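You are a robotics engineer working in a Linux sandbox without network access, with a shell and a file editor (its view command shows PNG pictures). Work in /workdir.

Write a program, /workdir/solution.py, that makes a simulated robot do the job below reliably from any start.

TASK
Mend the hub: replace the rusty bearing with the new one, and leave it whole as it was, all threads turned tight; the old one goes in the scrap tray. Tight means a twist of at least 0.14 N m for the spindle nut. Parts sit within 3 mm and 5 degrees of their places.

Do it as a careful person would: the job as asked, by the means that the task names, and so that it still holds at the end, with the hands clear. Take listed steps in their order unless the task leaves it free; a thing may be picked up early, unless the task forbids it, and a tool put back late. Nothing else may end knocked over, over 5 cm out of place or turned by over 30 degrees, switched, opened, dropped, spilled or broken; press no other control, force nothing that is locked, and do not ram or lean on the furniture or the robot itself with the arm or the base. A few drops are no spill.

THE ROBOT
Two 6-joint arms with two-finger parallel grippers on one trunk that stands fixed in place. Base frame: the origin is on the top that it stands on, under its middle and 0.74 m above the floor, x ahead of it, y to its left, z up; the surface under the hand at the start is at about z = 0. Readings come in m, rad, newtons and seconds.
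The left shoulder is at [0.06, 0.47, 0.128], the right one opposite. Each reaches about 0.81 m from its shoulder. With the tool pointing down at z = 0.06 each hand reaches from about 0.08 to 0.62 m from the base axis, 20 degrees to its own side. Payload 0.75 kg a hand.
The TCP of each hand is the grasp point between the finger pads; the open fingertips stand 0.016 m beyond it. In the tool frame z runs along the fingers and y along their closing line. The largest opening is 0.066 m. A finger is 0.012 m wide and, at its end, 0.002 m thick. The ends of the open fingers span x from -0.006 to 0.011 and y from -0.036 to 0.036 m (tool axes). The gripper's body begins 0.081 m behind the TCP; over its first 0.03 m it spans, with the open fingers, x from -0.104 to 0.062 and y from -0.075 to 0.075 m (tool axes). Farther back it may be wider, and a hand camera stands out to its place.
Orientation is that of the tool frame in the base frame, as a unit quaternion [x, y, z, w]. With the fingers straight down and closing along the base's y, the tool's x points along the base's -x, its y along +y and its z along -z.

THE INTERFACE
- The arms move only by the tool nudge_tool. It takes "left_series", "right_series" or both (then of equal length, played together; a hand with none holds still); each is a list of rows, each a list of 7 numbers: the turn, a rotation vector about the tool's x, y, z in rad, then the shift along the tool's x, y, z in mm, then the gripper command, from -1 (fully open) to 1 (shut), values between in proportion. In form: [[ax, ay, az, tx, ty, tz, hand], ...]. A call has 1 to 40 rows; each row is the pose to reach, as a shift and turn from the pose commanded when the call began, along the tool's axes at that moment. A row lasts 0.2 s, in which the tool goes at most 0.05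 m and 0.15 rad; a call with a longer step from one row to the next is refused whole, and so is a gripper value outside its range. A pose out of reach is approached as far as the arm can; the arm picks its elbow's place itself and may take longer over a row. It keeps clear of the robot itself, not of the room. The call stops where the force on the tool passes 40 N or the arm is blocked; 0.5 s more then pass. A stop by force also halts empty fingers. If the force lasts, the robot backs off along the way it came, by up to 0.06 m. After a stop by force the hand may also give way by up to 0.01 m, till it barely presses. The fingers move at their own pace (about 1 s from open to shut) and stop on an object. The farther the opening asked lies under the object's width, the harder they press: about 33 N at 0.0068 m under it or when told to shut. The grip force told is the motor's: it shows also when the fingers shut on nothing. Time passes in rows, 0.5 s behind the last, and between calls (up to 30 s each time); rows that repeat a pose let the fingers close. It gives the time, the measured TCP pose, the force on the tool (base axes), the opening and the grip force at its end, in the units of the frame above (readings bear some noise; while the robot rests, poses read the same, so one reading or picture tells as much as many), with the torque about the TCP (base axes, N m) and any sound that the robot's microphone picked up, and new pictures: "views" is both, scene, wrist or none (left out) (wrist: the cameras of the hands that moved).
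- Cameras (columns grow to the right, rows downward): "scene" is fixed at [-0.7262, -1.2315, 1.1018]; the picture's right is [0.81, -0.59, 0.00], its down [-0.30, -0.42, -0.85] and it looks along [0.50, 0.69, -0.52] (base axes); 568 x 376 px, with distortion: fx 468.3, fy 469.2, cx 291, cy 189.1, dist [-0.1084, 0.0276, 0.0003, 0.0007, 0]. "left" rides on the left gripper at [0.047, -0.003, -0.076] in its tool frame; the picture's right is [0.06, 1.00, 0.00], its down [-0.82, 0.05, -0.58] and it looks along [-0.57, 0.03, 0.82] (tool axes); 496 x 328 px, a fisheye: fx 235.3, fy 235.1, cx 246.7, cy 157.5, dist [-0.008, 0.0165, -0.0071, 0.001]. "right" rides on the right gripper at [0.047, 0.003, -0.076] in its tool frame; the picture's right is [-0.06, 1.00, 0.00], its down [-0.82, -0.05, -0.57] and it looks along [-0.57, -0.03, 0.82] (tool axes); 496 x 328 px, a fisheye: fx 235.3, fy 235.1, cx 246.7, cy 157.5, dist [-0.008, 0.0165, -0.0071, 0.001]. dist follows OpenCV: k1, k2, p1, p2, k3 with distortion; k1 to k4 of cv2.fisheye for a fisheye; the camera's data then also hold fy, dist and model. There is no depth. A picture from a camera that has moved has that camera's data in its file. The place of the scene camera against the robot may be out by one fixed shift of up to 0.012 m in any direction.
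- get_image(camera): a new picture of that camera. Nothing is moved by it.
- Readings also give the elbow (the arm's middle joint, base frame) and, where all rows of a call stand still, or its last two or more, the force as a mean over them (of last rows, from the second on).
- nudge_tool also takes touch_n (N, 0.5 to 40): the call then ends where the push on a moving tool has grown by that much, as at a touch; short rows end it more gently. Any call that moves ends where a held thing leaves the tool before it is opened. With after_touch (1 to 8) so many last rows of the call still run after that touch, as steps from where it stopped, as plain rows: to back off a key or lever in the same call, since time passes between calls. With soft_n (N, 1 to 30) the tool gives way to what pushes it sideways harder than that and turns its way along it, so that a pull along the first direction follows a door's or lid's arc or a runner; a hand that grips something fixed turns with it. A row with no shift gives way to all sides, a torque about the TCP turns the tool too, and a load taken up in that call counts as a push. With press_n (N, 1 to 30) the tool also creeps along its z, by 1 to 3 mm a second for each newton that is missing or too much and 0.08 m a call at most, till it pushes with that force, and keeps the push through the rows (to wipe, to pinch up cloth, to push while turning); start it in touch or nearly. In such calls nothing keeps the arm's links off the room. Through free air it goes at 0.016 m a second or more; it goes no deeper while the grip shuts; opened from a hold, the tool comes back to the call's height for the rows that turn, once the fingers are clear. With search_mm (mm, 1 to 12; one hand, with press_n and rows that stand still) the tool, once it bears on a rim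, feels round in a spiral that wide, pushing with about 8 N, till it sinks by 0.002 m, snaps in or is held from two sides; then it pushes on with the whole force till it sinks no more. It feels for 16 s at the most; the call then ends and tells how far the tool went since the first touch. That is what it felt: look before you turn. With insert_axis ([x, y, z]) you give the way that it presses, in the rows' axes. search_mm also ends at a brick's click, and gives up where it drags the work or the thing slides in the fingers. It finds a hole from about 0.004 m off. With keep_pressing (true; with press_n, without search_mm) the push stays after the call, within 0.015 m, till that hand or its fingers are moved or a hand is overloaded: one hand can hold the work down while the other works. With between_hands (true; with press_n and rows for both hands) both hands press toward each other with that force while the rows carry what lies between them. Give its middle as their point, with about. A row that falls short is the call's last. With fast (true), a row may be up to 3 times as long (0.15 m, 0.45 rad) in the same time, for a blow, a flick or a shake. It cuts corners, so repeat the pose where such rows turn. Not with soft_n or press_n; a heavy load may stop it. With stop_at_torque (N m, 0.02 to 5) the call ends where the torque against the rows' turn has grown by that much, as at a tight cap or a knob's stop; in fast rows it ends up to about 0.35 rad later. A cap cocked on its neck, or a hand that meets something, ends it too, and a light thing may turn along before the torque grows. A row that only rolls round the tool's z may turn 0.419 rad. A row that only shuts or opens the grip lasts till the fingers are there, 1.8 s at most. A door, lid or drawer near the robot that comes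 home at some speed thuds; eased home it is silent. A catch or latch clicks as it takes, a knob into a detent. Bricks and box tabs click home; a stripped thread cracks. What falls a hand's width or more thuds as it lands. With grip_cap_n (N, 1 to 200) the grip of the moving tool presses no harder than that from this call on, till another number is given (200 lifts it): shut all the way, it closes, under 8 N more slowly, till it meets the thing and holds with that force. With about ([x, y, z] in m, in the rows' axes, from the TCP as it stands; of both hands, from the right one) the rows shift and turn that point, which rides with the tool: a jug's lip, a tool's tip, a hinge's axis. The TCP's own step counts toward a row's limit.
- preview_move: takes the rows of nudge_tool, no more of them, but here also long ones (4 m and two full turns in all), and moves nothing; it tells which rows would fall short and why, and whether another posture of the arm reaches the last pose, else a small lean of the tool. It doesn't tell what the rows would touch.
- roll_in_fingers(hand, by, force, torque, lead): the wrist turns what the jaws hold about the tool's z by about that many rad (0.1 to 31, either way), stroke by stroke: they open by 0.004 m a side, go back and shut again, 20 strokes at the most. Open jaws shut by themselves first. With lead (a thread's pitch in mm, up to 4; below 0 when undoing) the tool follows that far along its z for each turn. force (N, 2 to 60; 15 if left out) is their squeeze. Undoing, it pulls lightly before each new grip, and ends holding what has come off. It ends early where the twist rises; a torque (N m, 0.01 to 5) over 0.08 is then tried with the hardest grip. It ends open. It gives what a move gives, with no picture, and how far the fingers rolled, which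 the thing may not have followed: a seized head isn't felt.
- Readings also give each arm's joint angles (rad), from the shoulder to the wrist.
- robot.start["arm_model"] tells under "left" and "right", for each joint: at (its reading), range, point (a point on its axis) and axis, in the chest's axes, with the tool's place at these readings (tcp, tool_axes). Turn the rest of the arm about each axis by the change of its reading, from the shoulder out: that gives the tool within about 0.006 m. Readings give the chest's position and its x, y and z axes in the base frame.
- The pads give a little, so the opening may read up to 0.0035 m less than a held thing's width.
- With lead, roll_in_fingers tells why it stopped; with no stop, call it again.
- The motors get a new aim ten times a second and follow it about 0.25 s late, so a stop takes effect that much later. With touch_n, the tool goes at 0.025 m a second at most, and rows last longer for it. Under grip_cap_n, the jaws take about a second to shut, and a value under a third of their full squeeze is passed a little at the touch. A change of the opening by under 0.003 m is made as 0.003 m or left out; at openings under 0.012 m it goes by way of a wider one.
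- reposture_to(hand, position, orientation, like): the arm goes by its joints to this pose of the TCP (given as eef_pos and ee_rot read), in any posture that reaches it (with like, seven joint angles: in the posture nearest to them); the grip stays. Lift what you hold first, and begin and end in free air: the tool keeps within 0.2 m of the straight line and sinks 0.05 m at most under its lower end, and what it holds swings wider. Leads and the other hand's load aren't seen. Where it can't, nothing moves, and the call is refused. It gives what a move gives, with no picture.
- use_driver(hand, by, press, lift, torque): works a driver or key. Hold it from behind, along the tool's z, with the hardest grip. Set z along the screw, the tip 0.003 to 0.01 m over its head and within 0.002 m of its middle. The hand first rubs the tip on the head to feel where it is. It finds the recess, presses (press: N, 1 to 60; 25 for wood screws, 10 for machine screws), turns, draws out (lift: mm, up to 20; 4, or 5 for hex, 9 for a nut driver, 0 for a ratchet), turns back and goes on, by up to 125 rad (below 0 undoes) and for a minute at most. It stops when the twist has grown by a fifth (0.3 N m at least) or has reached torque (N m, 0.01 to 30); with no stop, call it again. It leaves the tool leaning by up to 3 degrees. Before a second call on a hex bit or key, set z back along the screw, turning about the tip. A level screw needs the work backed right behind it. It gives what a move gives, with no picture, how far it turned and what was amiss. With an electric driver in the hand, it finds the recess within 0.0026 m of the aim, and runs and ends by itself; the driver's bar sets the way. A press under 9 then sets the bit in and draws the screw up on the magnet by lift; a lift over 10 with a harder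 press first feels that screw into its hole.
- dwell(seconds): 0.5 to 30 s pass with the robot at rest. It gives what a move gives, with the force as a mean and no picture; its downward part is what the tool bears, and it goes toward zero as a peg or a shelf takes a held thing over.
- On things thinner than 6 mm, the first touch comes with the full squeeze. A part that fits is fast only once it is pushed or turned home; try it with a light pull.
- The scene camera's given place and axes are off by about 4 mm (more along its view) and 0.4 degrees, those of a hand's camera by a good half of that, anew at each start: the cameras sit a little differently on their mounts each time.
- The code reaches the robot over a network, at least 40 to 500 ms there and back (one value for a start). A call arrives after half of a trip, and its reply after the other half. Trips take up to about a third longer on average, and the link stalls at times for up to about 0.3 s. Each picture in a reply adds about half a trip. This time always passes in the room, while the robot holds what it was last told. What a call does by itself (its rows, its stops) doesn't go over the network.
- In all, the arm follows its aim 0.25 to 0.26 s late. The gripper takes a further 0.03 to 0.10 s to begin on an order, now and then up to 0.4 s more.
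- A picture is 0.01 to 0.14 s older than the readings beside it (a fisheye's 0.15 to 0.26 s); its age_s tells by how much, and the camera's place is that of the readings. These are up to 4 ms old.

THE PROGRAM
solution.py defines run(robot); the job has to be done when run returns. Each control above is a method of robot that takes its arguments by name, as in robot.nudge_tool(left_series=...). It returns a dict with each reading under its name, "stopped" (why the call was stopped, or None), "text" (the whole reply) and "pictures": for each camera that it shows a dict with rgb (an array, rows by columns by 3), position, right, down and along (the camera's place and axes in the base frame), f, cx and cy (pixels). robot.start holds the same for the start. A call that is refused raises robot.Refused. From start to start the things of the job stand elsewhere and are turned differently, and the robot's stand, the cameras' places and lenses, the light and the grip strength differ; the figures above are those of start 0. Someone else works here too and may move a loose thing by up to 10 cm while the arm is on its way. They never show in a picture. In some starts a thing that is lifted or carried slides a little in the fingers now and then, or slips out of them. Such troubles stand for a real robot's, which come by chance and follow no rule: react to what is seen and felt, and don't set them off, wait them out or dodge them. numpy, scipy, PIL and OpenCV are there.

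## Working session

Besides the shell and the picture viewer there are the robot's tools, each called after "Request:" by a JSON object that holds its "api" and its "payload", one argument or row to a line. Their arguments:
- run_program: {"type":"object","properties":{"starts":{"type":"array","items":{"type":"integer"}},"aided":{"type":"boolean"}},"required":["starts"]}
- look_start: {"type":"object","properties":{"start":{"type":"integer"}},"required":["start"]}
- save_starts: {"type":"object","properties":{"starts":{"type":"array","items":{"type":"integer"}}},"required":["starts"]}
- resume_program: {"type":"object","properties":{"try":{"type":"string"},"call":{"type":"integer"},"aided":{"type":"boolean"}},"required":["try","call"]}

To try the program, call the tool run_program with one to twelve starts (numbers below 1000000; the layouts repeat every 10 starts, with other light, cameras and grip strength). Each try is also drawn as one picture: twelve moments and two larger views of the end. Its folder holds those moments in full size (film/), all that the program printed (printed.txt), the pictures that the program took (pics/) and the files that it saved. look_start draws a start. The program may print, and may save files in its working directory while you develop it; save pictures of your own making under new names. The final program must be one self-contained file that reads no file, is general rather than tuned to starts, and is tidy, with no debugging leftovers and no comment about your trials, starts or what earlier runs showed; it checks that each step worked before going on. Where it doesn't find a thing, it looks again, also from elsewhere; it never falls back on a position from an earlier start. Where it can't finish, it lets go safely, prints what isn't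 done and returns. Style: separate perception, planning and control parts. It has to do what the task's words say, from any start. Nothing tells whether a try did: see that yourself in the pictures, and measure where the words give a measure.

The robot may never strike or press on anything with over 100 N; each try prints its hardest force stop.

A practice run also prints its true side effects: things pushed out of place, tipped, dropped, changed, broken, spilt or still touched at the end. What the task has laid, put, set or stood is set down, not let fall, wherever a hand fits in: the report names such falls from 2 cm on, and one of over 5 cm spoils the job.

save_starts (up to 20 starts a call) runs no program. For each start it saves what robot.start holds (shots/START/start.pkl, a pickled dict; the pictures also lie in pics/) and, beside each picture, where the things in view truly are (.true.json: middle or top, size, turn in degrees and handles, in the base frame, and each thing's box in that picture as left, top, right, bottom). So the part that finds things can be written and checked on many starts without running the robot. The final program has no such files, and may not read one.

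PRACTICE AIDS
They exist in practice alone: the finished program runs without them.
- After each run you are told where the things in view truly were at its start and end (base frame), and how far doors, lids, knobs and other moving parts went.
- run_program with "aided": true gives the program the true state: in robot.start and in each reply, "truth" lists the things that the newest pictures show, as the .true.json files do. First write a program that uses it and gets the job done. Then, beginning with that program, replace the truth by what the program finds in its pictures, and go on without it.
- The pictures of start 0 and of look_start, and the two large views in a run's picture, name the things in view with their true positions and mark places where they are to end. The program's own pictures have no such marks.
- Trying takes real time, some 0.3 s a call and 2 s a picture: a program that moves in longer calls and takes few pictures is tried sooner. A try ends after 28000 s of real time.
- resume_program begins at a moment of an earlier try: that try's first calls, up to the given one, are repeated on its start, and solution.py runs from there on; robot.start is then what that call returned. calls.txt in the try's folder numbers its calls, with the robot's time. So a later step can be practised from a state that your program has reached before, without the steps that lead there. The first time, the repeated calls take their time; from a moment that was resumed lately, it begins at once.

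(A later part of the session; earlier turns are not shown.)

```bash
cd /workdir; cat src/41_fit.py src/42_hub.py
```

```text
TIGHT = 0.42
THREAD_TOP = 0.119
PITCH = 0.0015
NUT_OPENING = 0.045


def grip_nut(hand, foot, yaw):
    foot = hand.bench.axis + np.clip(foot, NUT.seat, THREAD_TOP) * UP
    hand.settle(Pose(foot + (NUT.grip + FINGER_REACH) * UP, hand_axes(yaw)), 0.0016)
    hand.grip(NUT, Pose(foot, turn((yaw + np.pi / 2) * UP)))


def go_back(hand, angle):
    """Open on the nut and turn back for the next stroke."""
    hand.load = None
    hand.jaws(NUT_OPENING)
    hand.roll(angle)


def unscrew(hand):
    """Undo the nut by half turns, till it follows a light pull."""
    shape = with_tubes(NUT.shape, [*SPINDLE_TUBES, (0.0226, 0.026, 0.072, 0.112)], NUT.seat)
    hand.set_jaws(FULL_OPENING)
    hand.travel(hand.over_spindle(0.145), 0.002)
    nut = fit(hand.look(), shape, hand.bench.places[NUT], 0.004, 0.008)
    if nut.score < SEEN:
        raise Trouble("the nut is not to be seen")
    foot = NUT.seat if nut.place[2] < NUT.seat + 0.003 else nut.place[2]
    yaw = squared(NUT, steadied(nut), hand.chain.facing(nut.place) - np.pi / 2)
    hand.set_jaws(NUT_OPENING)
    hand.move(Pose(hand.pose.place, hand_axes(yaw)))
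    for _ in range(24):
        grip_nut(hand, foot, yaw)
        hand.roll(np.pi)
        foot += PITCH / 2
        if foot > THREAD_TOP - 0.0025 and hand.comes_free():
            return
        go_back(hand, -np.pi)
    raise Trouble("the nut does not come off")


def tighten(hand):
    """Turn on in small steps; True once the twist is well above what counts as tight."""
    start = hand.pose.place
    for step in range(30):
        hand.roll(-0.015)
        if apart(hand.pose.place, start) > 0.003 or step > 8 and hand.torque[2] < 0.17:
            return False
        if hand.torque[2] > TIGHT:
            return True
    return False


def screw_on(hand):
    """Run the nut down by half turns till the twist rises, then tighten it from a fresh grip."""
    first = hand.chain.facing(hand.bench.axis) + np.pi / 2
    hand.bring_over(SPINDLE_TOP + 0.006, first)
    hand.slide_down(THREAD_TOP)
    for stroke in range(1, 22):
        running = hand.roll(-np.pi, 0.4 if stroke < 9 else 0.05, stop_at_torque=0.17) and hand.torque[2] < 0.2
        yaw = hand.chain.unwound(hand.pose)
        back = first - yaw - wrap(first - yaw, np.pi / 3)
        go_back(hand, back)
        grip_nut(hand, THREAD_TOP - stroke * PITCH / 2, yaw + back)
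        if not running and tighten(hand):
            hand.let_go()
            return
        if stroke < 4:
            hand.lead(hand.aim.shifted(-0.002 * UP), 0.002)
    raise Trouble("the nut does not get tight")


def press_on(hand):
    """Set the cap on the hub and press till it snaps in."""
    hand.bring_over(SPINDLE_TOP + 0.006)
    hand.slide_down(CAP.seat + 0.004, 0.014)
    for _ in range(18):
        if "snap" in hand.heard or not hand.lead(hand.aim.shifted(-0.002 * UP), 0.002):
            break
    if "snap" not in hand.heard:
        raise Trouble("the cap does not snap in")
    hand.let_go()


def spin_hub(hand, angle):
    """Turn the hub on its bearings, by its barrel."""
    hand.settle(hand.over_spindle(HUB.seat + HUB.height - 0.009), 0.001, 0.01)
    hand.jaws(0.0)
    hand.roll(angle, 0.03)
    hand.ease()
    hand.jaws(FULL_OPENING)


def hook_on(hand):
    """Hang the washer's low side over the spindle's tip and draw it across: flat, it would tip in the fingers."""
    axis, yaw = hand.bench.axis, hand.chain.facing(hand.bench.axis)

    def over(out, height):
        return hand.load.hand_over(axis + out * heading(yaw) + (SPINDLE_TOP + height) * UP, yaw, -0.2)

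    hand.travel(over(-0.0025, 0.008), 0.002)
    hand.gauge()
    hand.settle(over(-0.0025, 0.004), 0.0006)
    for out, height in ((-0.002, -0.004), (0.002, -0.008), (0.0, -0.012)):
        hand.lead(over(out, height), 0.002)


def slide_on(hand):
    """Put a ring over the spindle and lower it to its seat."""
    part = hand.load.part
    if part is WASHER:
        hook_on(hand)
    else:
        hand.bring_over(SPINDLE_TOP + 0.007)
    if part is FRESH:
        hand.settle(hand.load.hand_over(hand.bench.axis + 0.068 * UP, hand_yaw(hand.aim.axes)), 0.0006, 0.008)
    if part is OUTER:
        hand.slide_down(HUB.seat + HUB.height - part.grip + 0.004, 0.0)
    else:
        hand.slide_down(part.seat)
    hand.let_go(0.005 if part in (WASHER, OUTER) else 0.016)


class HubCarrier:
    """Both hands on opposite studs of the hub, which is too heavy for one."""

    def __init__(self, hands, bench):
        self.hands, self.bench = hands, bench
        self.homes = self.grips = None
        self.closed = []

    def places(self):
        return np.array([hand.pose.place for hand in self.hands])

    def foot(self):
        return (self.places() - self.grips).mean(axis=0)

    def holding(self):
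        return [hand for hand in self.closed if abs(hand.opening - HUB.width) < 0.004]

    def check_hold(self):
        if self.holding() != self.hands:
            raise Trouble("a stud of the hub is not in the fingers")

    def grip(self):
        """Take the studs at their roots. Where the hands were over the spindle is kept for putting the hub back."""
        hub, angle = self.bench.places[HUB], self.bench.hub_plan.angle
        seen = dict.fromkeys(self.hands, hub)
        stand_by(*self.hands)
        for above, radius, spin in ((0.075, 0.02, np.pi / 4), (0.03, 0.005, 0.12)):
            for hand in self.hands:
                hand.set_jaws(FULL_OPENING if above > 0.05 else STUD_OPENING)
                hand.settle(stud_grasp(hand, seen[hand], angle).shifted(above * UP), 0.002)
                pose = fit_hub(hand.look(), seen[hand], radius, 0.003 + 0.4 * radius, spin=spin)
                if pose.score < SEEN:
                    raise Trouble("the hub is not where it was")
                seen[hand] = hand.levelled(pose) if pose.tilt < 0.04 else pose
        goals = [stud_grasp(hand, seen[hand], angle) for hand in self.hands]
        for hand, goal in zip(self.hands, goals):
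            hand.settle(goal, 0.001, 0.01)
            hand.lower(goal.place[2] - 0.012, 0.003)
            hand.ease()
        self.closed = self.hands
        for hand in self.hands:
            hand.jaws(0.0)
            hand.anchor()
        goals = np.array([goal.place for goal in goals])
        if self.bench.threaded(HUB):
            self.homes = goals - at_height(self.bench.axis, hub.place[2])
        self.grips = self.homes + self.places() - goals
        self.check_hold()

    def gauge(self):
        """Look how far the studs have slid in the fingers, and allow for it; True if both are still deep in them."""
        guess, deep = replace(self.bench.places[HUB], place=self.foot()), True
        for hand, grip in zip(self.hands, self.grips):
            hub = fit_hub(hand.look(), guess, 0.008, 0.012, 0.1, spin=0.15)
            pad = hub.local(Pose(hand.pose.apply(PAD))).place[2]
            if hub.score > SEEN and pad > HUB.grip + 0.002:
                grip[2] = pad - (hand.pose.axes @ PAD)[2]
                deep &= pad < STUD_TOP - 0.007
        return deep

    def move(self, *stages, step=0.008):
        """Lead both hands through their places, without pulling the hub between them."""
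        for _ in range(3):
            gaps = np.array(stages) - self.places()
            line = unit(at_height(self.places()[0] - self.places()[1], 0.0))
            gaps -= ((gaps[:, 0] - gaps[:, 1]) @ line)[:, None, None] * np.outer([0.5, -0.5], line)
            goals = [{hand: hand.aim.shifted(gap) for hand, gap in zip(self.hands, pair)} for pair in gaps]
            arrived = lead_through(goals, step)
            self.check_hold()
            if arrived:
                return
            passed = np.linalg.norm(np.array(stages) - self.places(), axis=(1, 2)).argmin()
            stages, step = stages[passed:], step / 2
        raise Trouble("the hands were stopped with the hub")

    def carry(self, *feet, step=0.008):
        self.move(*(self.grips + foot for foot in feet), step=step)

    def way_to(self, spot):
        """The hub's foot from high over the spindle to low over a spot on the bench."""
        axis, away = self.bench.axis, at_height(spot, 0.0) - self.bench.axis
        return [axis + HUB_HIGH * UP, axis + min(0.09, norm(away)) * unit(away) + HUB_HIGH * UP,
                axis + away + HUB_LOW * UP]

    def lift(self, *rises):
        """Raise the hub where it stands, and make sure of the hold before it goes any farther."""
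        start = self.places()
        for rise in rises:
            self.move(start + rise * UP)
        if not self.gauge():
            raise Trouble("the hub has slid in the fingers")

    def put_down(self, depth):
        """Lower the hub till it is borne."""
        borne = lower_together(self.hands, depth, 0.004)
        lead_together({hand: hand.aim.shifted(-0.004 * UP) for hand in self.hands}, 0.004)
        self.check_hold()
        return borne

    def release(self, hands):
        self.closed = []
        ease_together(hands)
        for hand in hands:
            hand.jaws(STUD_OPENING)
        for hand in hands:
            hand.move(hand.pose.shifted(0.06 * UP), 0.01)

    def set_down(self, way):
        """Carry the hub along a way that ends over its waiting place, and stand it there."""
        bench, spot = self.bench, self.bench.hub_plan.spot
        self.carry(*way, spot + 0.03 * UP, step=0.012)
        self.carry(spot + 0.02 * UP)
        if not self.put_down(0.06) or self.foot()[2] > 0.012:
            bench.bad_spots.append(spot)
            bench.hub_plan = bench.hub_parking(self.hands, angles=[bench.hub_plan.angle])
            raise Trouble("the hub does not come to stand")
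        bench.set_hub(at_height(self.foot(), 0.0))
        self.release(self.hands)

    def to_bench(self):
        """Lift the hub off the spindle and stand it on its waiting place."""
        self.grip()
        self.lift(0.01, 0.025, 0.055)
        self.set_down(self.way_to(self.bench.hub_plan.spot))

    def thread_outer(self):
        """Circle the hub on its way down, so that the outer bearing in it finds the spindle's tip."""
        axis, top = self.bench.axis, SPINDLE_TOP - (OUTER.seat - HUB.seat) + 0.002
        circles = [axis + 0.003 * heading(k * np.pi / 3) + (top - 0.0007 * k) * UP for k in range(17)]
        self.carry(*circles, at_height(axis, circles[-1][2]), step=0.0016)
        self.carry(at_height(axis, circles[-1][2] - 0.004))

    def to_spindle(self):
        """Carry the hub from the bench over the spindle, and let it down to its seat."""
        bench = self.bench
        self.grip()
        self.lift(0.012, 0.025)
        self.carry(*self.way_to(bench.places[HUB].place)[::-1], step=0.012)
        for height in (SPINDLE_TOP + 0.008, 0.1):
            self.carry(bench.axis + height * UP)
        self.gauge()
        for height in (0.095, 0.085, 0.079):
            self.carry(bench.axis + height * UP)
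        self.thread_outer()
        for k in range(5):
            self.put_down(self.foot()[2] - HUB.seat + 0.03)
            if self.foot()[2] < HUB.seat + 0.005:
                bench.set_hub(bench.seat(HUB).place)
                self.release(self.hands)
                return
            for _ in range(2):
                self.carry(at_height(bench.axis + 0.003 * heading(k * np.pi / 2), self.foot()[2] + 0.006))
        raise Trouble("the hub does not go down")

    def let_down(self):
        """Lower the hub with whichever hands still have it, and let go. High in the air, both first take it aside."""
        bench, holding = self.bench, self.holding()
        if not holding:
            return
        foot = np.mean([hand.pose.place - self.grips[self.hands.index(hand)] for hand in holding], axis=0)
        on_spindle = apart(foot, bench.axis) < 0.012 and foot[2] < SPINDLE_TOP
        if len(holding) == 1:
            holding[0].partner.clear()
        elif not on_spindle and (foot[2] > 0.04 or apart(foot, bench.places[HUB].place) > 0.02):
            rest = self.way_to(bench.hub_plan.spot)[1 + (apart(foot, bench.axis) > 0.07):]
            self.set_down([at_height(foot, max(foot[2], rest[0][2])), *rest])
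            return
        bench.set_hub(bench.seat(HUB).place if on_spindle else at_height(foot, 0.0))
        for hand in holding:
            hand.anchor()
        for _ in range(2):
            if self.holding():
                lower_together(holding, holding[0].pose.place[2] - 0.03, 0.004)
        self.release(holding)
```

```bash
cd /workdir; cat src/43_scout.py src/50_job.py; cat dev/sab.py
```

```text
class Scout:
    """Moves the hands' cameras about to learn where things are."""

    def __init__(self, hands, bench):
        self.hands, self.bench = hands, bench
        self.earlier = []

    def nearest(self, place):
        return min(self.hands, key=lambda hand: apart(hand.chain.shoulder, place))

    def hand_for(self, place):
        """The hand that does the fine work on the spindle, if it reaches a place; else the other."""
        near = self.nearest(self.bench.axis)
        return near if apart(near.chain.shoulder, place) < 0.535 else self.nearest(place)

    def find_hub(self):
        lead_together({hand: Pose(at_height(hand.pose.place, max(hand.pose.place[2], 0.32)), hand.pose.axes)
                       for hand in self.hands}, 0.03)
        stand_by(*self.hands)
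        for x, y in ((0.15, 0.06), (0.25, 0.1), (0.15, 0.22)):
            for hand in self.hands:
                hand.move(leaning(hand, [x, hand.outward * y, 0.32]))
                hub = find_capped_hub(hand.look())
                if hub.score > SEEN:
                    self.bench.places[HUB] = hand.levelled(hub)
                stand_by(hand)
                if hub.score > SEEN:
                    return
        raise Trouble("the hub is not to be seen")

    def calibrate_on_hub(self, hand, goal):
        """Learn a hand's errors at a pose over the capped hub; the first look of all fixes the spindle's axis."""
        bench = self.bench
        for radius, lean in ((0.025, 0.06), (0.006, 0.03)):
            hand.settle(goal, 0.002)
            guess = Pose(at_height(bench.places[HUB].place, HUB.seat))
            hub = fit_hub(hand.look(), guess, radius, 0.6 * radius, lean, capped=True)
            if hub.score < SEEN:
                raise Trouble(f"the {hand.side} camera does not make out the hub")
            if bench.axis is None:
                bench.axis = at_height(hand.levelled(hub).place, 0.0)
            bench.places[HUB] = Pose(bench.seat(HUB).place, turn(hub.yaw * UP))
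            hand.calibrate(hub, bench.seat(HUB).place)

    def calibrate_on_fixture(self, hand):
        hand.set_jaws(FULL_OPENING)
        for radius, lean in ((0.015, 0.05), (0.004, 0.02)):
            hand.travel(hand.over_spindle(SPINDLE_TOP + 0.02))
            fixture = fit_fixture(hand.look(), Pose(self.bench.axis), radius, radius, lean)
            if fixture.score < SEEN:
                raise Trouble(f"the {hand.side} camera does not make out the spindle")
            hand.calibrate(fixture, self.bench.axis)

    def survey(self):
        """Four views of the whole bench from above."""
        axis, views = self.bench.axis, []
        stand_by(*self.hands)
        for hand in self.hands:
            hand.move(leaning(hand, [axis[0], axis[1] / 2 + hand.outward * 0.11, 0.32]))
            views.append(hand.look())
            stand_by(hand)
            views.append(hand.look())
        return views

    def remember(self):
        """Keep how the bench looks, to tell later where a part has fallen."""
        self.earlier = [looks_of(view) for view in self.survey()]

    def map_bench(self):
        """Find the bare wood, the tray and the new bearing."""
        bench, views = self.bench, self.survey()
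        tray = find_tray(views)
        if tray.score < 0.6 and bench.tray is None:
            raise Trouble("the scrap tray is not to be seen")
        bench.free, bench.tray = free_wood(views, bench.axis), tray if tray.score >= 0.6 else bench.tray
        fresh = best_of(find_upright(views, FRESH, bench.open_to(FRESH)))
        if fresh.score > SEEN:
            bench.places[FRESH] = fresh
        else:
            self.locate(FRESH)
        for part in filter(bench.on_bench, bench.places):
            bench.free |= cells_round(bench.places[part].place, part.radius + 0.015) & ~tray_cells(bench.tray)
        self.earlier = [looks_of(view) for view in views]

    def examine(self, part, guesses, radius, depth):
        """Look closely from two sides; the best of the guesses that is not some other part."""
        bench, top = self.bench, max(part.span(guess)[1] for guess in guesses)
        place = at_height(np.mean([part.middle(guess) for guess in guesses], axis=0), top)
        hand, planner, views = self.hand_for(place), bench.planner(), []
        goal = planner.viewpoint(hand, place)
        if planner.hand_room(goal, FULL_OPENING)[0] < 0:
            raise Trouble("there is no room to look")
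        hand.set_jaws(FULL_OPENING)
        for aside in (-ASIDE, ASIDE):
            hand.travel(goal.shifted(aside * goal.axes[:, 1]), 0.004)
            views.append(hand.look())
        pose = fit_twice(views, part, guesses, radius, depth)
        for other, known in bench.places.items():
            alike = other.shape is part.shape or bench.on_bench(other) and other is not HUB
            if alike and norm(part.middle(pose) - other.middle(known)) < other.radius:
                return best_of([])
        return pose

    def examine_at(self, part, place):
        guesses = [pose for tilt in part.rests for pose in part.poses(place, tilt)]
        return self.examine(part, guesses, max(0.02, 0.6 * part.radius), 0.012)

    def see_seat(self, hand, part):
        """Look closely for a part in its place on the spindle."""
        hand.set_jaws(FULL_OPENING)
        hand.travel(hand.over_spindle(max(SPINDLE_TOP, part.seat + part.height) + 0.02), 0.003)
        shape = with_tubes(part.shape, SPINDLE_TUBES, part.seat)
        return fit(hand.look(), shape, self.bench.seat(part), 0.003, 0.006, 0.03)

    def spindle_looks(self, part):
        heights = np.arange(part.seat, SPINDLE_TOP + 0.006, 0.01)
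        tilts = [0.0] if part is HUB else np.arange(0.0, 0.9, 0.2)
        perched = [pose for z in heights for tilt in tilts for pose in part.poses(self.bench.axis + z * UP, tilt)]
        yield partial(self.examine, part, perched, 0.01, 0.005)
        yield partial(self.see_seat, self.nearest(self.bench.axis), part)

    def bench_looks(self, part):
        views, allowed = self.survey(), self.bench.open_to(part)
        standing = [pose.place for pose in find_upright(views, part, allowed)]
        for view in views:
            for post in self.bench.small_posts():
                view.hide_post(*post)
        for place in find_changes(self.earlier, views, part, allowed)[:4] + standing[:3]:
            yield partial(self.examine_at, part, place)

    def flange_looks(self, part):
        for angle in np.arange(np.pi / 4, 2 * np.pi, np.pi / 2) if HUB in self.bench.places else []:
            yield partial(self.examine_at, part, self.bench.places[HUB].apply(0.046 * heading(angle) + FLANGE_TOP * UP))

    def locate(self, part):
        """Find a part that is not where it was thought to be: near there, on the spindle, the bench or the hub."""
        bench, best = self.bench, best_of([])
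        last = bench.places.pop(part, None)
        expected = last is not None and apart(part.middle(last), bench.axis) < 0.015
        searches = [self.spindle_looks(part), self.bench_looks(part)][::1 if expected else -1]
        if last is not None and not expected:
            searches.insert(0, [partial(self.examine_at, part, at_height(part.middle(last), part.span(last)[0]))])
        belief = partial(bench.belief, part, expected=expected)
        for look in chain(*searches, self.flange_looks(part)):
            with suppress(Trouble):
                best = max(best, look(), key=belief)
            if belief(best) > SURE:
                break
        if best.score < SEEN:
            raise Trouble(f"the {part.name} is not to be seen")
        bench.places[part] = steadied(best)
        if bench.seated(part):
            bench.places[part].place = bench.seat(part).place

    def confirm(self, hand, part):
        """Make sure that a part sits in its place on the spindle."""
        bench = self.bench
        bench.places[part] = self.see_seat(hand, part)
        if bench.places[part].score < SEEN or not bench.seated(part):
            self.locate(part)
        if not bench.seated(part):
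            raise Trouble(f"the {part.name} is not in its place")
        bench.places[part] = bench.seat(part)

    def see_tray(self, hand):
        """Look at the tray from above, and note if it has been moved; gives the view."""
        bench = self.bench
        hand.travel(grasp_over(bench.tray.place, 0.17, hand.chain.facing(bench.tray.place)), 0.01)
        view = hand.look()
        tray = find_tray([view])
        if 0.7 < tray.score < 1.4 and apart(tray.place, bench.tray.place) > 0.025:
            bench.tray = tray
        return view


# --------------------------------------------------------------------- job

TRIES = 8


class Job:
    """Strip the hub, change the bearing, and build it up again. Each step can be taken again after a mishap."""

    def __init__(self, robot):
        self.bench = Bench()
        self.hands = [Hand(robot, side, self.bench) for side in ("left", "right")]
        self.hands[0].partner, self.hands[1].partner = self.hands[::-1]
        self.scout = Scout(self.hands, self.bench)
        self.carrier = HubCarrier(self.hands, self.bench)
        self.first_yaw = None

    @property
    def near(self):
        return self.scout.nearest(self.bench.axis)

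    def steps(self):
        """What is to be done, in order: in words, as a call, and the part that it handles."""
        def each(words, step, *parts):
            return [(words.format(part.name), partial(step, part), part) for part in parts]

        room = [("look over the bench", self.scout.map_bench, None), ("make room for the hub", self.make_room, FRESH)]
        return [("find the hub", self.take_stock, None), *room, ("sight the spindle", self.sight_hub, None),
                *each("take off the {}", self.stow, CAP, NUT, WASHER), *room,
                ("lift off the hub", self.remove_hub, HUB), ("sight the bare spindle", self.sight_fixture, None),
                *each("take off the {}", self.stow, SPACER), ("scrap the rusty bearing", self.scrap, RUSTY),
                *each("fit the {}", self.mount, FRESH, SPACER), ("put back the hub", self.refit_hub, HUB),
                *each("fit the {}", self.mount, OUTER, WASHER, NUT, CAP),
                ("turn the hub as it stood", self.turn_back, None)]

    def attempt(self, step, part):
        for count in range(TRIES):
            try:
                if count:
                    self.recover(part)
                return step()
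            except Trouble as trouble:
                print(f"Mishap: {trouble}.")
        raise Trouble("no more tries")

    def recover(self, part):
        """Free the hands, and find out what has become of the part."""
        if not self.free_hands() and part:
            self.scout.locate(part)
        if part is HUB and not self.bench.on_bench(OUTER):
            self.check_outer()

    def check_outer(self):
        """If the outer bearing has come out of the hub, put it on the bench."""
        bench, hub = self.bench, self.bench.places[HUB]
        bench.set_hub(hub.place)
        with suppress(Trouble):
            self.scout.locate(OUTER)
            inside = OUTER.middle(hub.local(bench.places[OUTER]))
            if inside[2] > HUB.height or norm(inside[:2]) > OUTER.radius:
                self.attempt(partial(self.stow, OUTER), OUTER)
        bench.set_hub(hub.place)

    def free_hands(self):
        """Put down what is held; True if it was parked."""
        self.carrier.let_down()
        return any([hand.clear() for hand in self.hands])

    def stop(self):
        """Put down whatever is held, if need be just where it is, and take the hands away."""
        for action in (self.free_hands, self.carrier.let_down, *(hand.give_up for hand in self.hands)):
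            with suppress(Trouble):
                action()
        stand_by(*self.hands)

    def take_stock(self):
        self.scout.find_hub()
        for hand in self.hands:
            above = at_height(self.bench.places[HUB].place, 0.2) + [0, hand.outward * 0.04, 0]
            self.scout.calibrate_on_hub(hand, leaning(hand, above))
            stand_by(hand)
        for part in (RUSTY, SPACER, OUTER, WASHER, NUT, CAP):
            self.bench.places[part] = self.bench.seat(part)

    def make_room(self):
        """Choose the hub's waiting place; move the new bearing if a much better one is under it."""
        bench = self.bench
        bench.hub_plan, cleared = bench.hub_parking(self.hands), bench.hub_parking(self.hands, without=[FRESH])
        if cleared.cost < bench.hub_plan.cost - 0.25:
            bench.hub_plan = cleared
            hand = self.scout.nearest(bench.places[FRESH].place)
            hand.take(FRESH)
            hand.park()

    def sight_hub(self):
        self.near.travel(self.near.over_spindle(0.165), 0.003)
        self.scout.calibrate_on_hub(self.near, self.near.over_spindle(0.165))
        if self.first_yaw is None:
            self.first_yaw = self.bench.places[HUB].yaw

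    def turn_back(self):
        for _ in range(4):
            self.sight_hub()
            angle = wrap(self.first_yaw - self.bench.places[HUB].yaw, HUB.shape.period)
            if abs(angle) < 0.035:
                return
            spin_hub(self.near, angle)
        raise Trouble("the hub does not turn")

    def sight_fixture(self):
        for hand in (self.near.partner, self.near):
            self.scout.calibrate_on_fixture(hand)

    def stow(self, part):
        """Get a part to stand upright on the bench."""
        for _ in range(5):
            if self.bench.on_bench(part) and self.bench.places[part].tilt < ASKEW:
                return
            hand = self.scout.hand_for(self.bench.places[part].place)
            hand.take(part)
            hand.park()
        raise Trouble(f"the {part.name} does not come to stand upright")

    def fetch(self, part):
        """Get a part upright into the hand that is to fit it, if need be by way of the bench."""
        for _ in range(4):
            place, steady = self.bench.places[part].place, self.bench.on_bench(part) or self.bench.seated(part)
            hand = self.scout.nearest(place) if part is FRESH else self.scout.hand_for(place)
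            hand.take(part)
            fitter = hand if part is FRESH else self.near
            if steady and hand is fitter and abs(hand.load.lean) < ASKEW:
                return hand
            hand.park(*{fitter} - {hand})
        raise Trouble(f"the {part.name} does not come to stand upright")

    def scrap(self):
        bench = self.bench
        hand = self.scout.nearest(bench.tray.place)
        if not bench.in_tray(RUSTY):
            if not bench.threaded(RUSTY) and self.scout.nearest(bench.places[RUSTY].place) is not hand:
                hand.partner.take(RUSTY)
                hand.partner.park(hand)
            hand.take(RUSTY)
            self.scout.see_tray(hand)
            hand.set_down(bench.tray.place + TRAY_FLOOR * UP)
        hand.set_jaws(FULL_OPENING)
        bench.places[RUSTY] = fit_part(self.scout.see_tray(hand), RUSTY, bench.places[RUSTY], 0.015, 0.012)
        if bench.places[RUSTY].score < SEEN or not bench.in_tray(RUSTY):
            raise Trouble("the rusty bearing is not in the tray")

    def mount(self, part):
        """Fit a small part, unless it has come with the hub, and check it."""
        hand = self.near
        if part is not OUTER or not self.bench.seated(part):
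            hand = self.fetch(part)
            {NUT: screw_on, CAP: press_on}.get(part, slide_on)(hand)
        self.scout.confirm(hand, part)

    def remove_hub(self):
        if not self.bench.on_bench(HUB):
            self.carrier.to_bench()
        self.scout.remember()

    def refit_hub(self):
        if not self.bench.seated(HUB):
            self.carrier.to_spindle()
        self.scout.remember()


def run(robot):
    job = Job(robot)
    steps = job.steps()
    for index, (_, step, part) in enumerate(steps):
        try:
            job.attempt(step, part)
        except Trouble:
            print("Not done:", "; ".join(words for words, _, _ in steps[index:]))
            break
    job.stop()

# ===== deliberate drops, to practise the recoveries (development only) =====
def sab_key(robot): return '%.3f'%robot.start['left_eef_pos'][1]+'%.3f'%robot.start['right_eef_pos'][2]
def arm_sabotage(items):
    for it in items:
        if it[0]=='hub':
            def mk(n,side,frac):
                inner=HubCarrier.move; cnt=[0]
                def move(self,places,rounds=1):
                    cnt[0]+=1
                    if cnt[0]==n:
                        inner(self,self.places()+frac*(places-self.places()))
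                        h=self.hands[side] if side in(0,1) else D.job.near if side=='near' else D.job.near.partner
                        both('   SAB hub',h.side,'foot',mm(self.foot())); h.jaws(0.04); self.check_hold()
                    return inner(self,places,rounds)
                HubCarrier.move=move
            mk(*it[1:])
        else:
            def mk(name,nth,rel,lean,yaw):
                inner=Hand.draw_up; cnt=[0]
                def draw_up(self):
                    inner(self)
                    if self.load.part.name==name:
                        cnt[0]+=1
                        if cnt[0]==nth:
                            p=self.bench.axis+np.array(rel)*[1,self.outward,1]
                            self.travel(self.load.hand_over(p,self.chain.facing(p)+yaw,lean),0.003)
                            both('   SAB drop',name,mm(p)); self.jaws(0.066); self.jaws(0.0); self.check_hold()
                Hand.draw_up=draw_up
            mk(*it)
```

```bash
cd /workdir; ls runs/059_start24; grep -v '^[<>]' runs/059_start24/trace.txt | cut -c1-200 | head -150; cat dev/build.py
```

```text
calls.txt
film
film.png
fits.pkl
pics
printed.txt
solution.py
state_15.pkl
state_16.pkl
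state_17.pkl
state_18.pkl
state_19.pkl
state_20.pkl
trace.txt
=== step 15 after call 456 put back the hub
 456  > refit_hub
 456   > to_spindle
 456    > grip
 461     . settle n3  l [206.6 -49.2 124.7] off[-1.2 -1.  -1.3] F[ 1. -4.  5.] Tz-0.10 w0.0659
 462     ~ fit_hub pic 462 P([240.2 -90.5   0.5] tilt 0.5 yaw 45 s0.64) our-stud hub d[0.2 2.5 0.5] t0 y-87.0
 465     . settle n3  r [ 275.3 -134.   127.9] off[-1.3 -0.   1.3] F[2. 1. 5.] Tz0.25 w0.0656
 466     ~ fit_hub pic 466 P([243.8 -91.9  -1.1] tilt 0.1 yaw 49 s0.60) our-stud hub d[ 3.8  1.1 -1.1] t0 y-87.0
 467     . settle n1  l [205.5 -49.7  84.6] off[0.2 0.6 2.6] F[ 2. -4.  5.] Tz-0.09 w0.0243
 468     ~ fit_hub pic 468 P([240.6 -90.7   0.6] tilt 0.7 yaw 47 s0.56) our-stud hub d[0.6 2.3 0.6] t0 y-87.0
 469     . settle n1  r [ 283.6 -130.8   79.5] off[ 0.4 -0.3 -0.5] F[1. 2. 5.] Tz0.20 w0.0240
 470     ~ fit_hub pic 470 P([244.7 -92.5  -1.5] tilt 0.4 yaw 48 s0.51) our-stud hub d[ 4.7  0.5 -1.5] t0 y-87.0
 473     . settle n3  l [204.2 -51.4  51.3] off[-0.3 -0.5 -0.4] F[ 2. -5.  4.] Tz-0.13 w0.0243
 474       .. l [204.  -51.7  49.3] off[-0.5 -0.8  0.6] F[-0.  2.  6.] Tz-0.19 w0.0243
 475       .. l [204.7 -52.7  49.5] off[ 0.2 -1.8  3.8] F[ 1. -0.  9.] Tz-0.20 w0.0243
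 476       .. l [204.9 -53.2  49.5] off[ 0.4 -2.3  6.8] F[ 0.  0. 10.] Tz-0.17 w0.0243
 476     . lower n3 True l [204.9 -53.2  49.5] off[ 0.4 -2.3  6.8] F[ 0.  0. 10.] Tz-0.17 w0.0243
 478     . settle n1  r [ 282.5 -132.1   51.1] off[-0.5 -0.4  1.1] F[2. 2. 5.] Tz0.20 w0.0240
 479       .. r [ 282.7 -132.1   47.5] off[-0.3 -0.4  0.5] F[1. 1. 5.] Tz0.22 w0.0240
 480       .. r [ 283.7 -131.3   47.2] off[0.7 0.4 3.2] F[ 0. -2. 12.] Tz0.25 w0.0237
 480     . lower n2 True r [ 283.7 -131.3   47.2] off[0.7 0.4 3.2] F[ 0. -2. 12.] Tz0.25 w0.0237
 482     . jaws n1  l [204.8 -54.3  51.7] off[-0.1 -1.1  2.2] F[ 1. -3. -1.] Tz-0.13 w0.0109
 483     . jaws n1  r [ 283.3 -132.1   47.2] off[-0.4 -0.8  0. ] F[-1. -0.  0.] Tz-0.20 w0.0112
 485    > gauge
 486     W four-stud hub [0.24, -0.094, 0.058] tilt 3 yaw -91.0 was [0.24, -0.093, 0.036] -87.0
 486     W small outer bearing [0.241, -0.093, 0.08] tilt 3 yaw -90.0 was [0.241, -0.093, 0.058] -87.0
 486     ~ fit_hub pic 486 P([240.6 -93.5  22.1] tilt 2.2 yaw 42 s0.51) our-stud hub d[0.6 0.5 0.1] t3 y-91.0
 487     W four-stud hub [0.241, -0.094, 0.06] tilt 3 yaw -90.0 was [0.24, -0.094, 0.058] -91.0
 487     W small outer bearing [0.242, -0.093, 0.082] tilt 3 yaw -90.0 was [0.241, -0.093, 0.08] -90.0
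 487     ~ fit_hub pic 487 P([244.2 -95.4  20.6] tilt 2.8 yaw 46 s0.50) our-stud hub d[ 3.2 -1.4 -3.4] t3 y-90.0
 487    < gauge True
 487    . lift n4  l [207. -53.  72.] off[  2.2   4.4 -16.5] F[  2.  -2. -14.] Tz0.08 w0.0112 r [ 282.2 -134.    71. ] off[ -4.9  -2.4 -10.5] F[ -4.   2. -15.] Tz-0.06 w0.0112
 488    . carry n1  l [107.4  91.1 196.1] off[  1.8   1.5 -11.8] F[  6. -17.  -5.] Tz-0.19 w0.0109 r [178.2  10.9 192.3] off[-5.5 -0.5 -7. ] F[ -5. -10.  -9.] Tz0.03 w0.0112
 489    . carry n1  l [107.5  92.4 185.9] off[ 0.3  1.3 -9.2] F[ 1. -2. -5.] Tz-0.08 w0.0109 r [177.5  11.7 180.9] off[-5.6  0.8 -6.8] F[-1.  5.  0.] Tz0.10 w0.0112
 490    . carry n1  l [110.2  93.5 155.2] off[ 1.4  2.3 -5.4] F[ 2. -5. -1.] Tz-0.11 w0.0106 r [176.5   9.8 147.9] off[-6.6  0.1 -7.7] F[-2.  6.  0.] Tz0.03 w0.0109
 490    > gauge
 491     W four-stud hub [0.141, 0.052, 0.135] tilt 1 yaw -96.0 was [0.241, -0.094, 0.06] -90.0
 491     W small outer bearing [0.142, 0.052, 0.157] tilt 1 yaw -95.0 was [0.242, -0.093, 0.082] -90.0
 491     ~ fit_hub pic 491 P([141.2  54.5  99.2] tilt 1.0 yaw 37 s0.43) our-stud hub d[0.2 2.5 0.2] t1 y-96.0
 492     ~ fit_hub pic 492 P([142.   55.   99.7] tilt 1.3 yaw 41 s0.45) our-stud hub d[2.  3.  1.7] t2 y-97.0
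 492    < gauge True
 493    . carry n1  l [109.8  92.2 149.3] off[ 2.1  2.  -6.4] F[ 3. -1. -0.] Tz-0.04 w0.0106 r [177.    9.2 142.3] off[-7.1 -1.2 -9.2] F[-2.  2. -1.] Tz0.19 w0.0109
 494    . carry n1  l [109.4  92.9 141.2] off[ 2.4  2.4 -5.5] F[ 3. -2.  0.] Tz-0.09 w0.0102 r [178.5  11.5 134.1] off[-6.1 -0.2 -8.8] F[-2.  3. -1.] Tz0.29 w0.0109
 495    . carry n1  l [109.4  92.1 134.8] off[ 2.7  2.  -5.1] F[ 3. -4. -0.] Tz-0.10 w0.0102 r [177.9  10.4 127.8] off[-5.7 -0.3 -8.8] F[-3.  3. -1.] Tz0.22 w0.0109
 495    > thread_outer
 496     . carry n1  l [108.6  92.2 118.4] off[ 2.2  1.8 -6.8] F[  3.  -8. -11.] Tz0.16 w0.0099 r [175.2   9.3 111.7] off[ -8.   -1.5 -10.7] F[ -7. -10.  -9.] Tz-0.10 w0.0109
 497     . carry n1  l [109.8  92.6 117.4] off[ 2.8  2.  -5.5] F[ 2. -4. -2.] Tz-0.06 w0.0099 r [177.   10.4 110.4] off[-8.4 -1.8 -9.9] F[ -7. -10.  -4.] Tz0.21 w0.0109
 497    > put_down 0.05185
 498       .. l [109.9  92.5 114.3] off[ 2.9  1.9 -4.6] F[ 3. -2.  1.] Tz-0.10 w0.0099 r [177.9  10.7 107.5] off[-7.5 -1.5 -8.8] F[-4.  2. -1.] Tz0.25 w0.0109
 499       .. l [110.1  92.5 110.9] off[ 3.1  1.9 -4. ] F[ 1. -4.  0.] Tz-0.11 w0.0099 r [177.9  10.8 104.4] off[-7.5 -1.4 -7.9] F[-2.  1.  0.] Tz0.26 w0.0109
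 500       .. l [109.5  92.2 107.3] off[ 2.5  1.6 -3.6] F[ 3. -6.  0.] Tz-0.10 w0.0099 r [178.3  10.9 100.9] off[-7.1 -1.3 -7.4] F[-3. -1.  2.] Tz0.30 w0.0109
 501       .. l [109.5  91.8 103.6] off[ 2.5  1.2 -3.3] F[ 3. -8. -0.] Tz-0.12 w0.0099 r [178.2  10.7  97.1] off[-7.2 -1.5 -7.2] F[-3.  2.  2.] Tz0.24 w0.0109
 502       .. l [109.5  91.4  98.9] off[ 2.5  0.8 -4. ] F[ 2. -7. -0.] Tz-0.10 w0.0099 r [178.2  10.4  93. ] off[-7.2 -1.8 -7.3] F[-4. -5. -2.] Tz0.10 w0.0109
 503       .. l [109.3  90.8  95.6] off[ 2.3  0.2 -3.3] F[ 2. -4.  4.] Tz-0.07 w0.0099 r [178.6  10.4  89.7] off[-6.8 -1.8 -6.6] F[-3.  0.  6.] Tz0.27 w0.0109
 504       .. l [108.3  89.6  95.2] off[ 1.3 -1.   0.3] F[ 1. -6.  8.] Tz-0.17 w0.0096 r [179.6  11.2  89.9] off[-5.8 -1.  -2.4] F[-0.  4. 10.] Tz0.31 w0.0109
 505       .. l [107.5  88.7  95. ] off[ 0.5 -1.9  4.1] F[-0. -4. 13.] Tz-0.17 w0.0093 r [180.6  12.   89.8] off[-4.8 -0.2  1.5] F[-1. -0. 11.] Tz0.34 w0.0112
 505    < put_down True
 507    . jaws n1  l [106.4  88.4  94.9] off[-1.1 -0.3 -0.1] F[-1.  0.  1.] Tz0.01 w0.0240
 508    . jaws n1  r [180.7  11.9  89.7] off[ 0.1 -0.1 -0.1] F[3. 5. 1.] Tz0.07 w0.0240
 510   > remember
 510    > survey
 514     W four-stud hub [0.141, 0.051, 0.076] tilt 0 yaw -91.0 was [0.141, 0.052, 0.135] -96.0
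 514     W small outer bearing [0.14, 0.05, 0.098] tilt 0 yaw -91.0 was [0.142, 0.052, 0.157] -95.0
 520    < survey (   )
=== step 16 after call 520 fit the outer bearing
 520  > mount outer bearing
 520   > confirm left outer bearing
 520    > see_seat left outer bearing
 524     . settle n1  l [139.4  49.  161.5] off[-0.9 -1.1  1.5] F[  2. -16.   3.] Tz0.03 w0.0659
 525     ~ fit pic 525 P([140.3  51.8  87.7] tilt 0.2 yaw -0 s0.80) uter bearing d[ 0.3  1.8 -2.3] t0 y-91.0
 525    < see_seat P([140.3  51.8  87.7] tilt 0.2 yaw -0 s0.80)
=== step 17 after call 525 fit the washer
 525  > mount washer
 525   > fetch washer
 525    > take washer
 525     > reach_for washer
 525      > grasp left washer P([  0.3 118.9   0.1] tilt 0.0 yaw -155 s0.00) 0.051 ()
 525      < grasp (0.617 0)
 529      . settle n1  l [  1.2 120.8  64.2] off[-1.2  0.4  0.1] F[ 1. -4.  4.] Tz0.01 w0.0659
 530      ~ fit pic 530 P([ -1.  119.9   0.6] tilt 0.1 yaw -155 s0.93) indle washer d[1.  2.9 0.1] t0 y113.0
 532      . settle n2  l [  2.  120.4  29.8] off[ 0.9 -1.   0.2] F[ 0. -3.  4.] Tz0.01 w0.0509
 533      ~ fit pic 533 P([ -0.9 119.8   0.9] tilt 0.2 yaw -155 s0.90) indle washer d[1.1 2.8 0.4] t0 y113.0
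 538      . settle n5  l [  1.1 121.8  24.9] off[ 0.2  0.4 -0.3] F[-1. -3.  5.] Tz-0.01 w0.0509
 539        .. l [  1.5 121.8  21.1] off[ 0.6  0.4 -1.1] F[-0. -2.  4.] Tz-0.02 w0.0509
 540        .. l [  1.9 121.8  18.7] off[ 1.   0.4 -0.5] F[-1. -3.  5.] Tz-0.06 w0.0509
 541        .. l [  2.  121.7  17.1] off[1.1 0.3 0.9] F[-0. -2. 12.] Tz0.02 w0.0506
 541      . lower n3 True l [  2.  121.7  17.1] off[1.1 0.3 0.9] F[-0. -2. 12.] Tz0.02 w0.0506
 542     < reach_for P([ -0.9 119.8   1.2] tilt 0.0 yaw 0 s0.00)
 543     . jaws n1  l [  3.  121.4  17.1] off[ 1.  -0.3  0. ] F[-1. -0. -0.] Tz0.06 w0.0304
 543     > draw_up
 544      > gauge
 545       W spindle washer [-0.001, 0.117, 0.019] tilt 0 yaw 108.0 was [-0.002, 0.117, 0.002] 113.0
 545       ~ fit_held pic 545 P([ -0.2 120.4  19.1] tilt 0.2 yaw -0 s0.81) indle washer d[0.8 3.4 1.6] t0 y108.0
 545   < fetch left
 545   > slide_on
 545    > hook_on
 550     . settle n2  l [139.3  54.5 150.2] off[-0.4  0.7 -1.2] F[ 1. -3.  6.] Tz0.00 w0.0304
 550     > gauge
 551      W spindle washer [0.139, 0.052, 0.133] tilt 11 yaw -5.0 was [-0.001, 0.117, 0.019] 108.0
 551      ~ fit_held pic 551 P([138.8  56.4 133.3] tilt 11.1 yaw -115 s0.60) indle washer d[-0.2  4.4  1.8] t11 y-5.0
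 556     . settle n5  l [140.2  53.6 148. ] off[0.5 0.8 0.2] F[ 1. -3.  6.] Tz0.04 w0.0304
 557       .. l [140.8  52.6 139.6] off[ 0.8  0.2 -0.3] F[-0. -2.  6.] Tz0.05 w0.0304
 558       .. l [140.7  51.7 134.1] off[-0.1  3.2 -1.8] F[-4. 13.  2.] Tz0.04 w0.0304
 559       .. l [140.5  51.5 131.4] off[ 0.1  1.1 -0.5] F[  1. -12.   1.] Tz0.00 w0.0304
 559    > slide_down 0.106
 560       .. l [141.   52.1 128.9] off[0.6 1.7 0. ] F[ 1. -2.  6.] Tz0.02 w0.0304
 561       .. l [141.3  51.9 127.2] off[0.9 1.5 1.3] F[-1. -3.  8.] Tz0.01 w0.0304
 562       .. l [141.1  51.8 126.3] off[0.7 1.4 3.4] F[-0.  0. 10.] Tz0.00 w0.0304
 562     . lower n3 True l [141.1  51.8 126.3] off[0.7 1.4 3.4] F[-0.  0. 10.] Tz0.00 w0.0304
 562    > let_go 0.005
 564     . jaws n1  l [141.6  52.1 126.2] off[ 0.5  0.3 -0.1] F[ 0. -7.  2.] Tz0.02 w0.0336
 565   > confirm left washer
 565    > see_seat left washer
 566     . settle n1  l [141.4  48.4 159.1] off[ 1.1 -1.7 -0.9] F[-3. 14. -5.] Tz-0.02 w0.0656
 567     W spindle washer [0.14, 0.05, 0.108] tilt 0 yaw -6.0 was [0.139, 0.052, 0.133] -5.0
 567     ~ fit pic 567 P([140.   52.7 105.6] tilt 0.2 yaw -0 s0.55) uter bearing d[ 0.   2.7 15.6] t0 y-91.0 | indle washer d[ 0.   2.7 -0.9] t0 y-6.0
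 567    < see_seat P([140.   52.7 105.6] tilt 0.2 yaw -0 s0.55)
=== step 18 after call 567 fit the nut
 567  > mount nut
 567   > fetch nut
 567    > take nut
 567     > reach_for nut
 567      > grasp left nut P([-31.7 180.8   0.1] tilt 0.0 yaw 88 s0.00) 0.0504 ()
 567      < grasp (-0.03289 0)
 572      . settle n2  l [-28.1 180.2  76.3] off[ 1.1 -0.5 -0.8] F[-2. -2.  5.] Tz0.01 w0.0656
 573      ~ fit pic 573 P([-32.2 180.9  -0.5] tilt 0.1 yaw 88 s0.59) spindle nut d[ 1.8  2.9 -0.5] t0 y89.0
 574      . settle n1  l [-28.9 180.6  42.3] off[ 0.7 -0.2  0.7] F[-1. -3.  5.] Tz-0.02 w0.0506
 575      ~ fit pic 575 P([-32.2 181.1   0.3] tilt 0.1 yaw 88 s0.60) spindle nut d[1.8 3.1 0.3] t0 y89.0
 576      . settle n1  l [-30.1 181.3  20.8] off[-0.5  0.3 -1. ] F[-2. -3.  6.] Tz-0.03 w0.0506
 576     < reach_for P([-32.2 181.1   0.3] tilt 0.1 yaw 88 s0.60)
 577     . jaws n1  l [-29.8 181.8  19.8] off[-0.2  0.8 -2. ] F[-1. -5. 11.] Tz-0.08 w0.0275
 577     > draw_up
 578      > gauge
 579       W spindle nut [-0.034, 0.18, 0.028] tilt 0 yaw 90.0 was [-0.034, 0.178, 0.008] 89.0
 579       ~ fit_held pic 579 P([-31.5 183.9  20.1] tilt 0.2 yaw 88 s0.49) spindle nut d[2.5 3.9 0.1] t0 y90.0
 579   < fetch left
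 579   > screw_on
 579    > bring_over 0.13 0.1889
 583     . settle n1  l [141.8  52.8 151.9] off[ 0.4 -0.   2.5] F[0. 1. 3.] Tz0.02 w0.0275
 583     > gauge
 584      W spindle nut [0.14, 0.05, 0.14] tilt 0 yaw 103.0 was [-0.034, 0.18, 0.028] 90.0
 584      ~ fit_held pic 584 P([139.4  52.4 133. ] tilt 0.1 yaw 101 s0.45) spindle nut d[-0.6  2.4  1. ] t0 y103.0
 589     . settle n5  l [142.5  53.6 147.6] off[ 0.6  0.8 -1.2] F[ 0. -4.  5.] Tz-0.02 w0.0275
 589    > slide_down 0.119
 590       .. l [143.  53. 145.] off[ 1.1  0.2 -0.8] F[ 0. -3.  5.] Tz0.04 w0.0275
 591       .. l [143.1  53.3 142.8] off[1.2 0.5 0. ] F[ 0. -3.  4.] Tz-0.01 w0.0275
 592       .. l [141.9  52.8 139.3] off[-0.  -0.  -0.5] F[-0. -4.  9.] Tz0.02 w0.0275
 593       .. l [141.9  52.8 139.3] off[-0.  -0.   2.5] F[  1. -10.  16.] Tz0.01 w0.0275
 593     . lower n4 True l [141.9  52.8 139.3] off[-0.  -0.   2.5] F[  1. -10.  16.] Tz0.01 w0.0275
 594    . roll n1 True l [138.8  52.3 138.5] off[0. 0. 0.] F[-4.  4.  4.] Tz0.06 w0.0275
"""build.py [final | dev [LAST] | resume RUN STEP [LAST]]"""
import sys,glob,base64,zlib,re
src=''.join(open(f).read() for f in sorted(glob.glob('/workdir/src/*.py'))); a=sys.argv[1:]
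if a[0]!='final':
    resume=None; last=int(a[1]) if a[0]=='dev' and len(a)>1 else int(a[3]) if len(a)>3 else 99
    if a[0]=='resume':
        resume=base64.b64encode(zlib.compress(open(f'/workdir/runs/{a[1]}/state_{int(a[2]):02d}.pkl','rb').read())).decode()
        print([l for l in open(f'/workdir/runs/{a[1]}/trace.txt') if l.startswith(f'=== step {a[2]} ')])
    src+=open('/workdir/dev/trace.py').read()+open('/workdir/dev/sab.py').read()+f'\nRESUME={resume!r}\nLAST={last}\n'
    import os,pickle
    sab=eval(os.environ.get('SAB','{}')); keys={}
    for s,v in sab.items():
        if s=='*': keys[s]=v; continue
        S=pickle.load(open(f'/workdir/shots/{s}/start.pkl','rb')); keys['%.3f'%S['left_eef_pos'][1]+'%.3f'%S['right_eef_pos'][2]]=v
    src+=f'SAB={keys!r}\n'
open('/workdir/solution.py','w').write(src); compile(src,'s','exec'); print('built',len(src.split('\n')),'lines')
import dis,builtins,types
g={'__name__':'x'}; plain=''.join(open(f).read() for f in sorted(glob.glob('/workdir/src/*.py'))); code=compile(plain,'s','exec'); exec(code,g)
def walk(c):
    yield c
    for k in c.co_consts:
        if isinstance(k,types.CodeType): yield from walk(k)
used={i.argval for c in walk(code) for i in dis.get_instructions(c) if i.opname in('LOAD_GLOBAL','LOAD_NAME')}
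attrs={i.argval for c in walk(code) for i in dis.get_instructions(c) if i.opname in('LOAD_ATTR','LOAD_METHOD')}
glob_={i.argval for c in walk(code) for i in dis.get_instructions(c) if i.opname=='LOAD_GLOBAL'}
print('undefined',[n for n in glob_ if n not in g and not hasattr(builtins,n)],'unused',[n for n in g if n not in used and not n.startswith('__') and n!='run'],
  [f'{k}.{n}' for k,c in g.items() if isinstance(c,type) and c.__module__=='x' for n in vars(c) if not n.startswith('__') and n not in attrs],
  'long',[i+1 for i,l in enumerate(plain.split('\n')) if len(l)>120])
```

```bash
cd /workdir; cp -r src tmp/src_060; python3 dev/build.py final
```

```text
built 2118 lines
undefined [] unused [] [] long []
```

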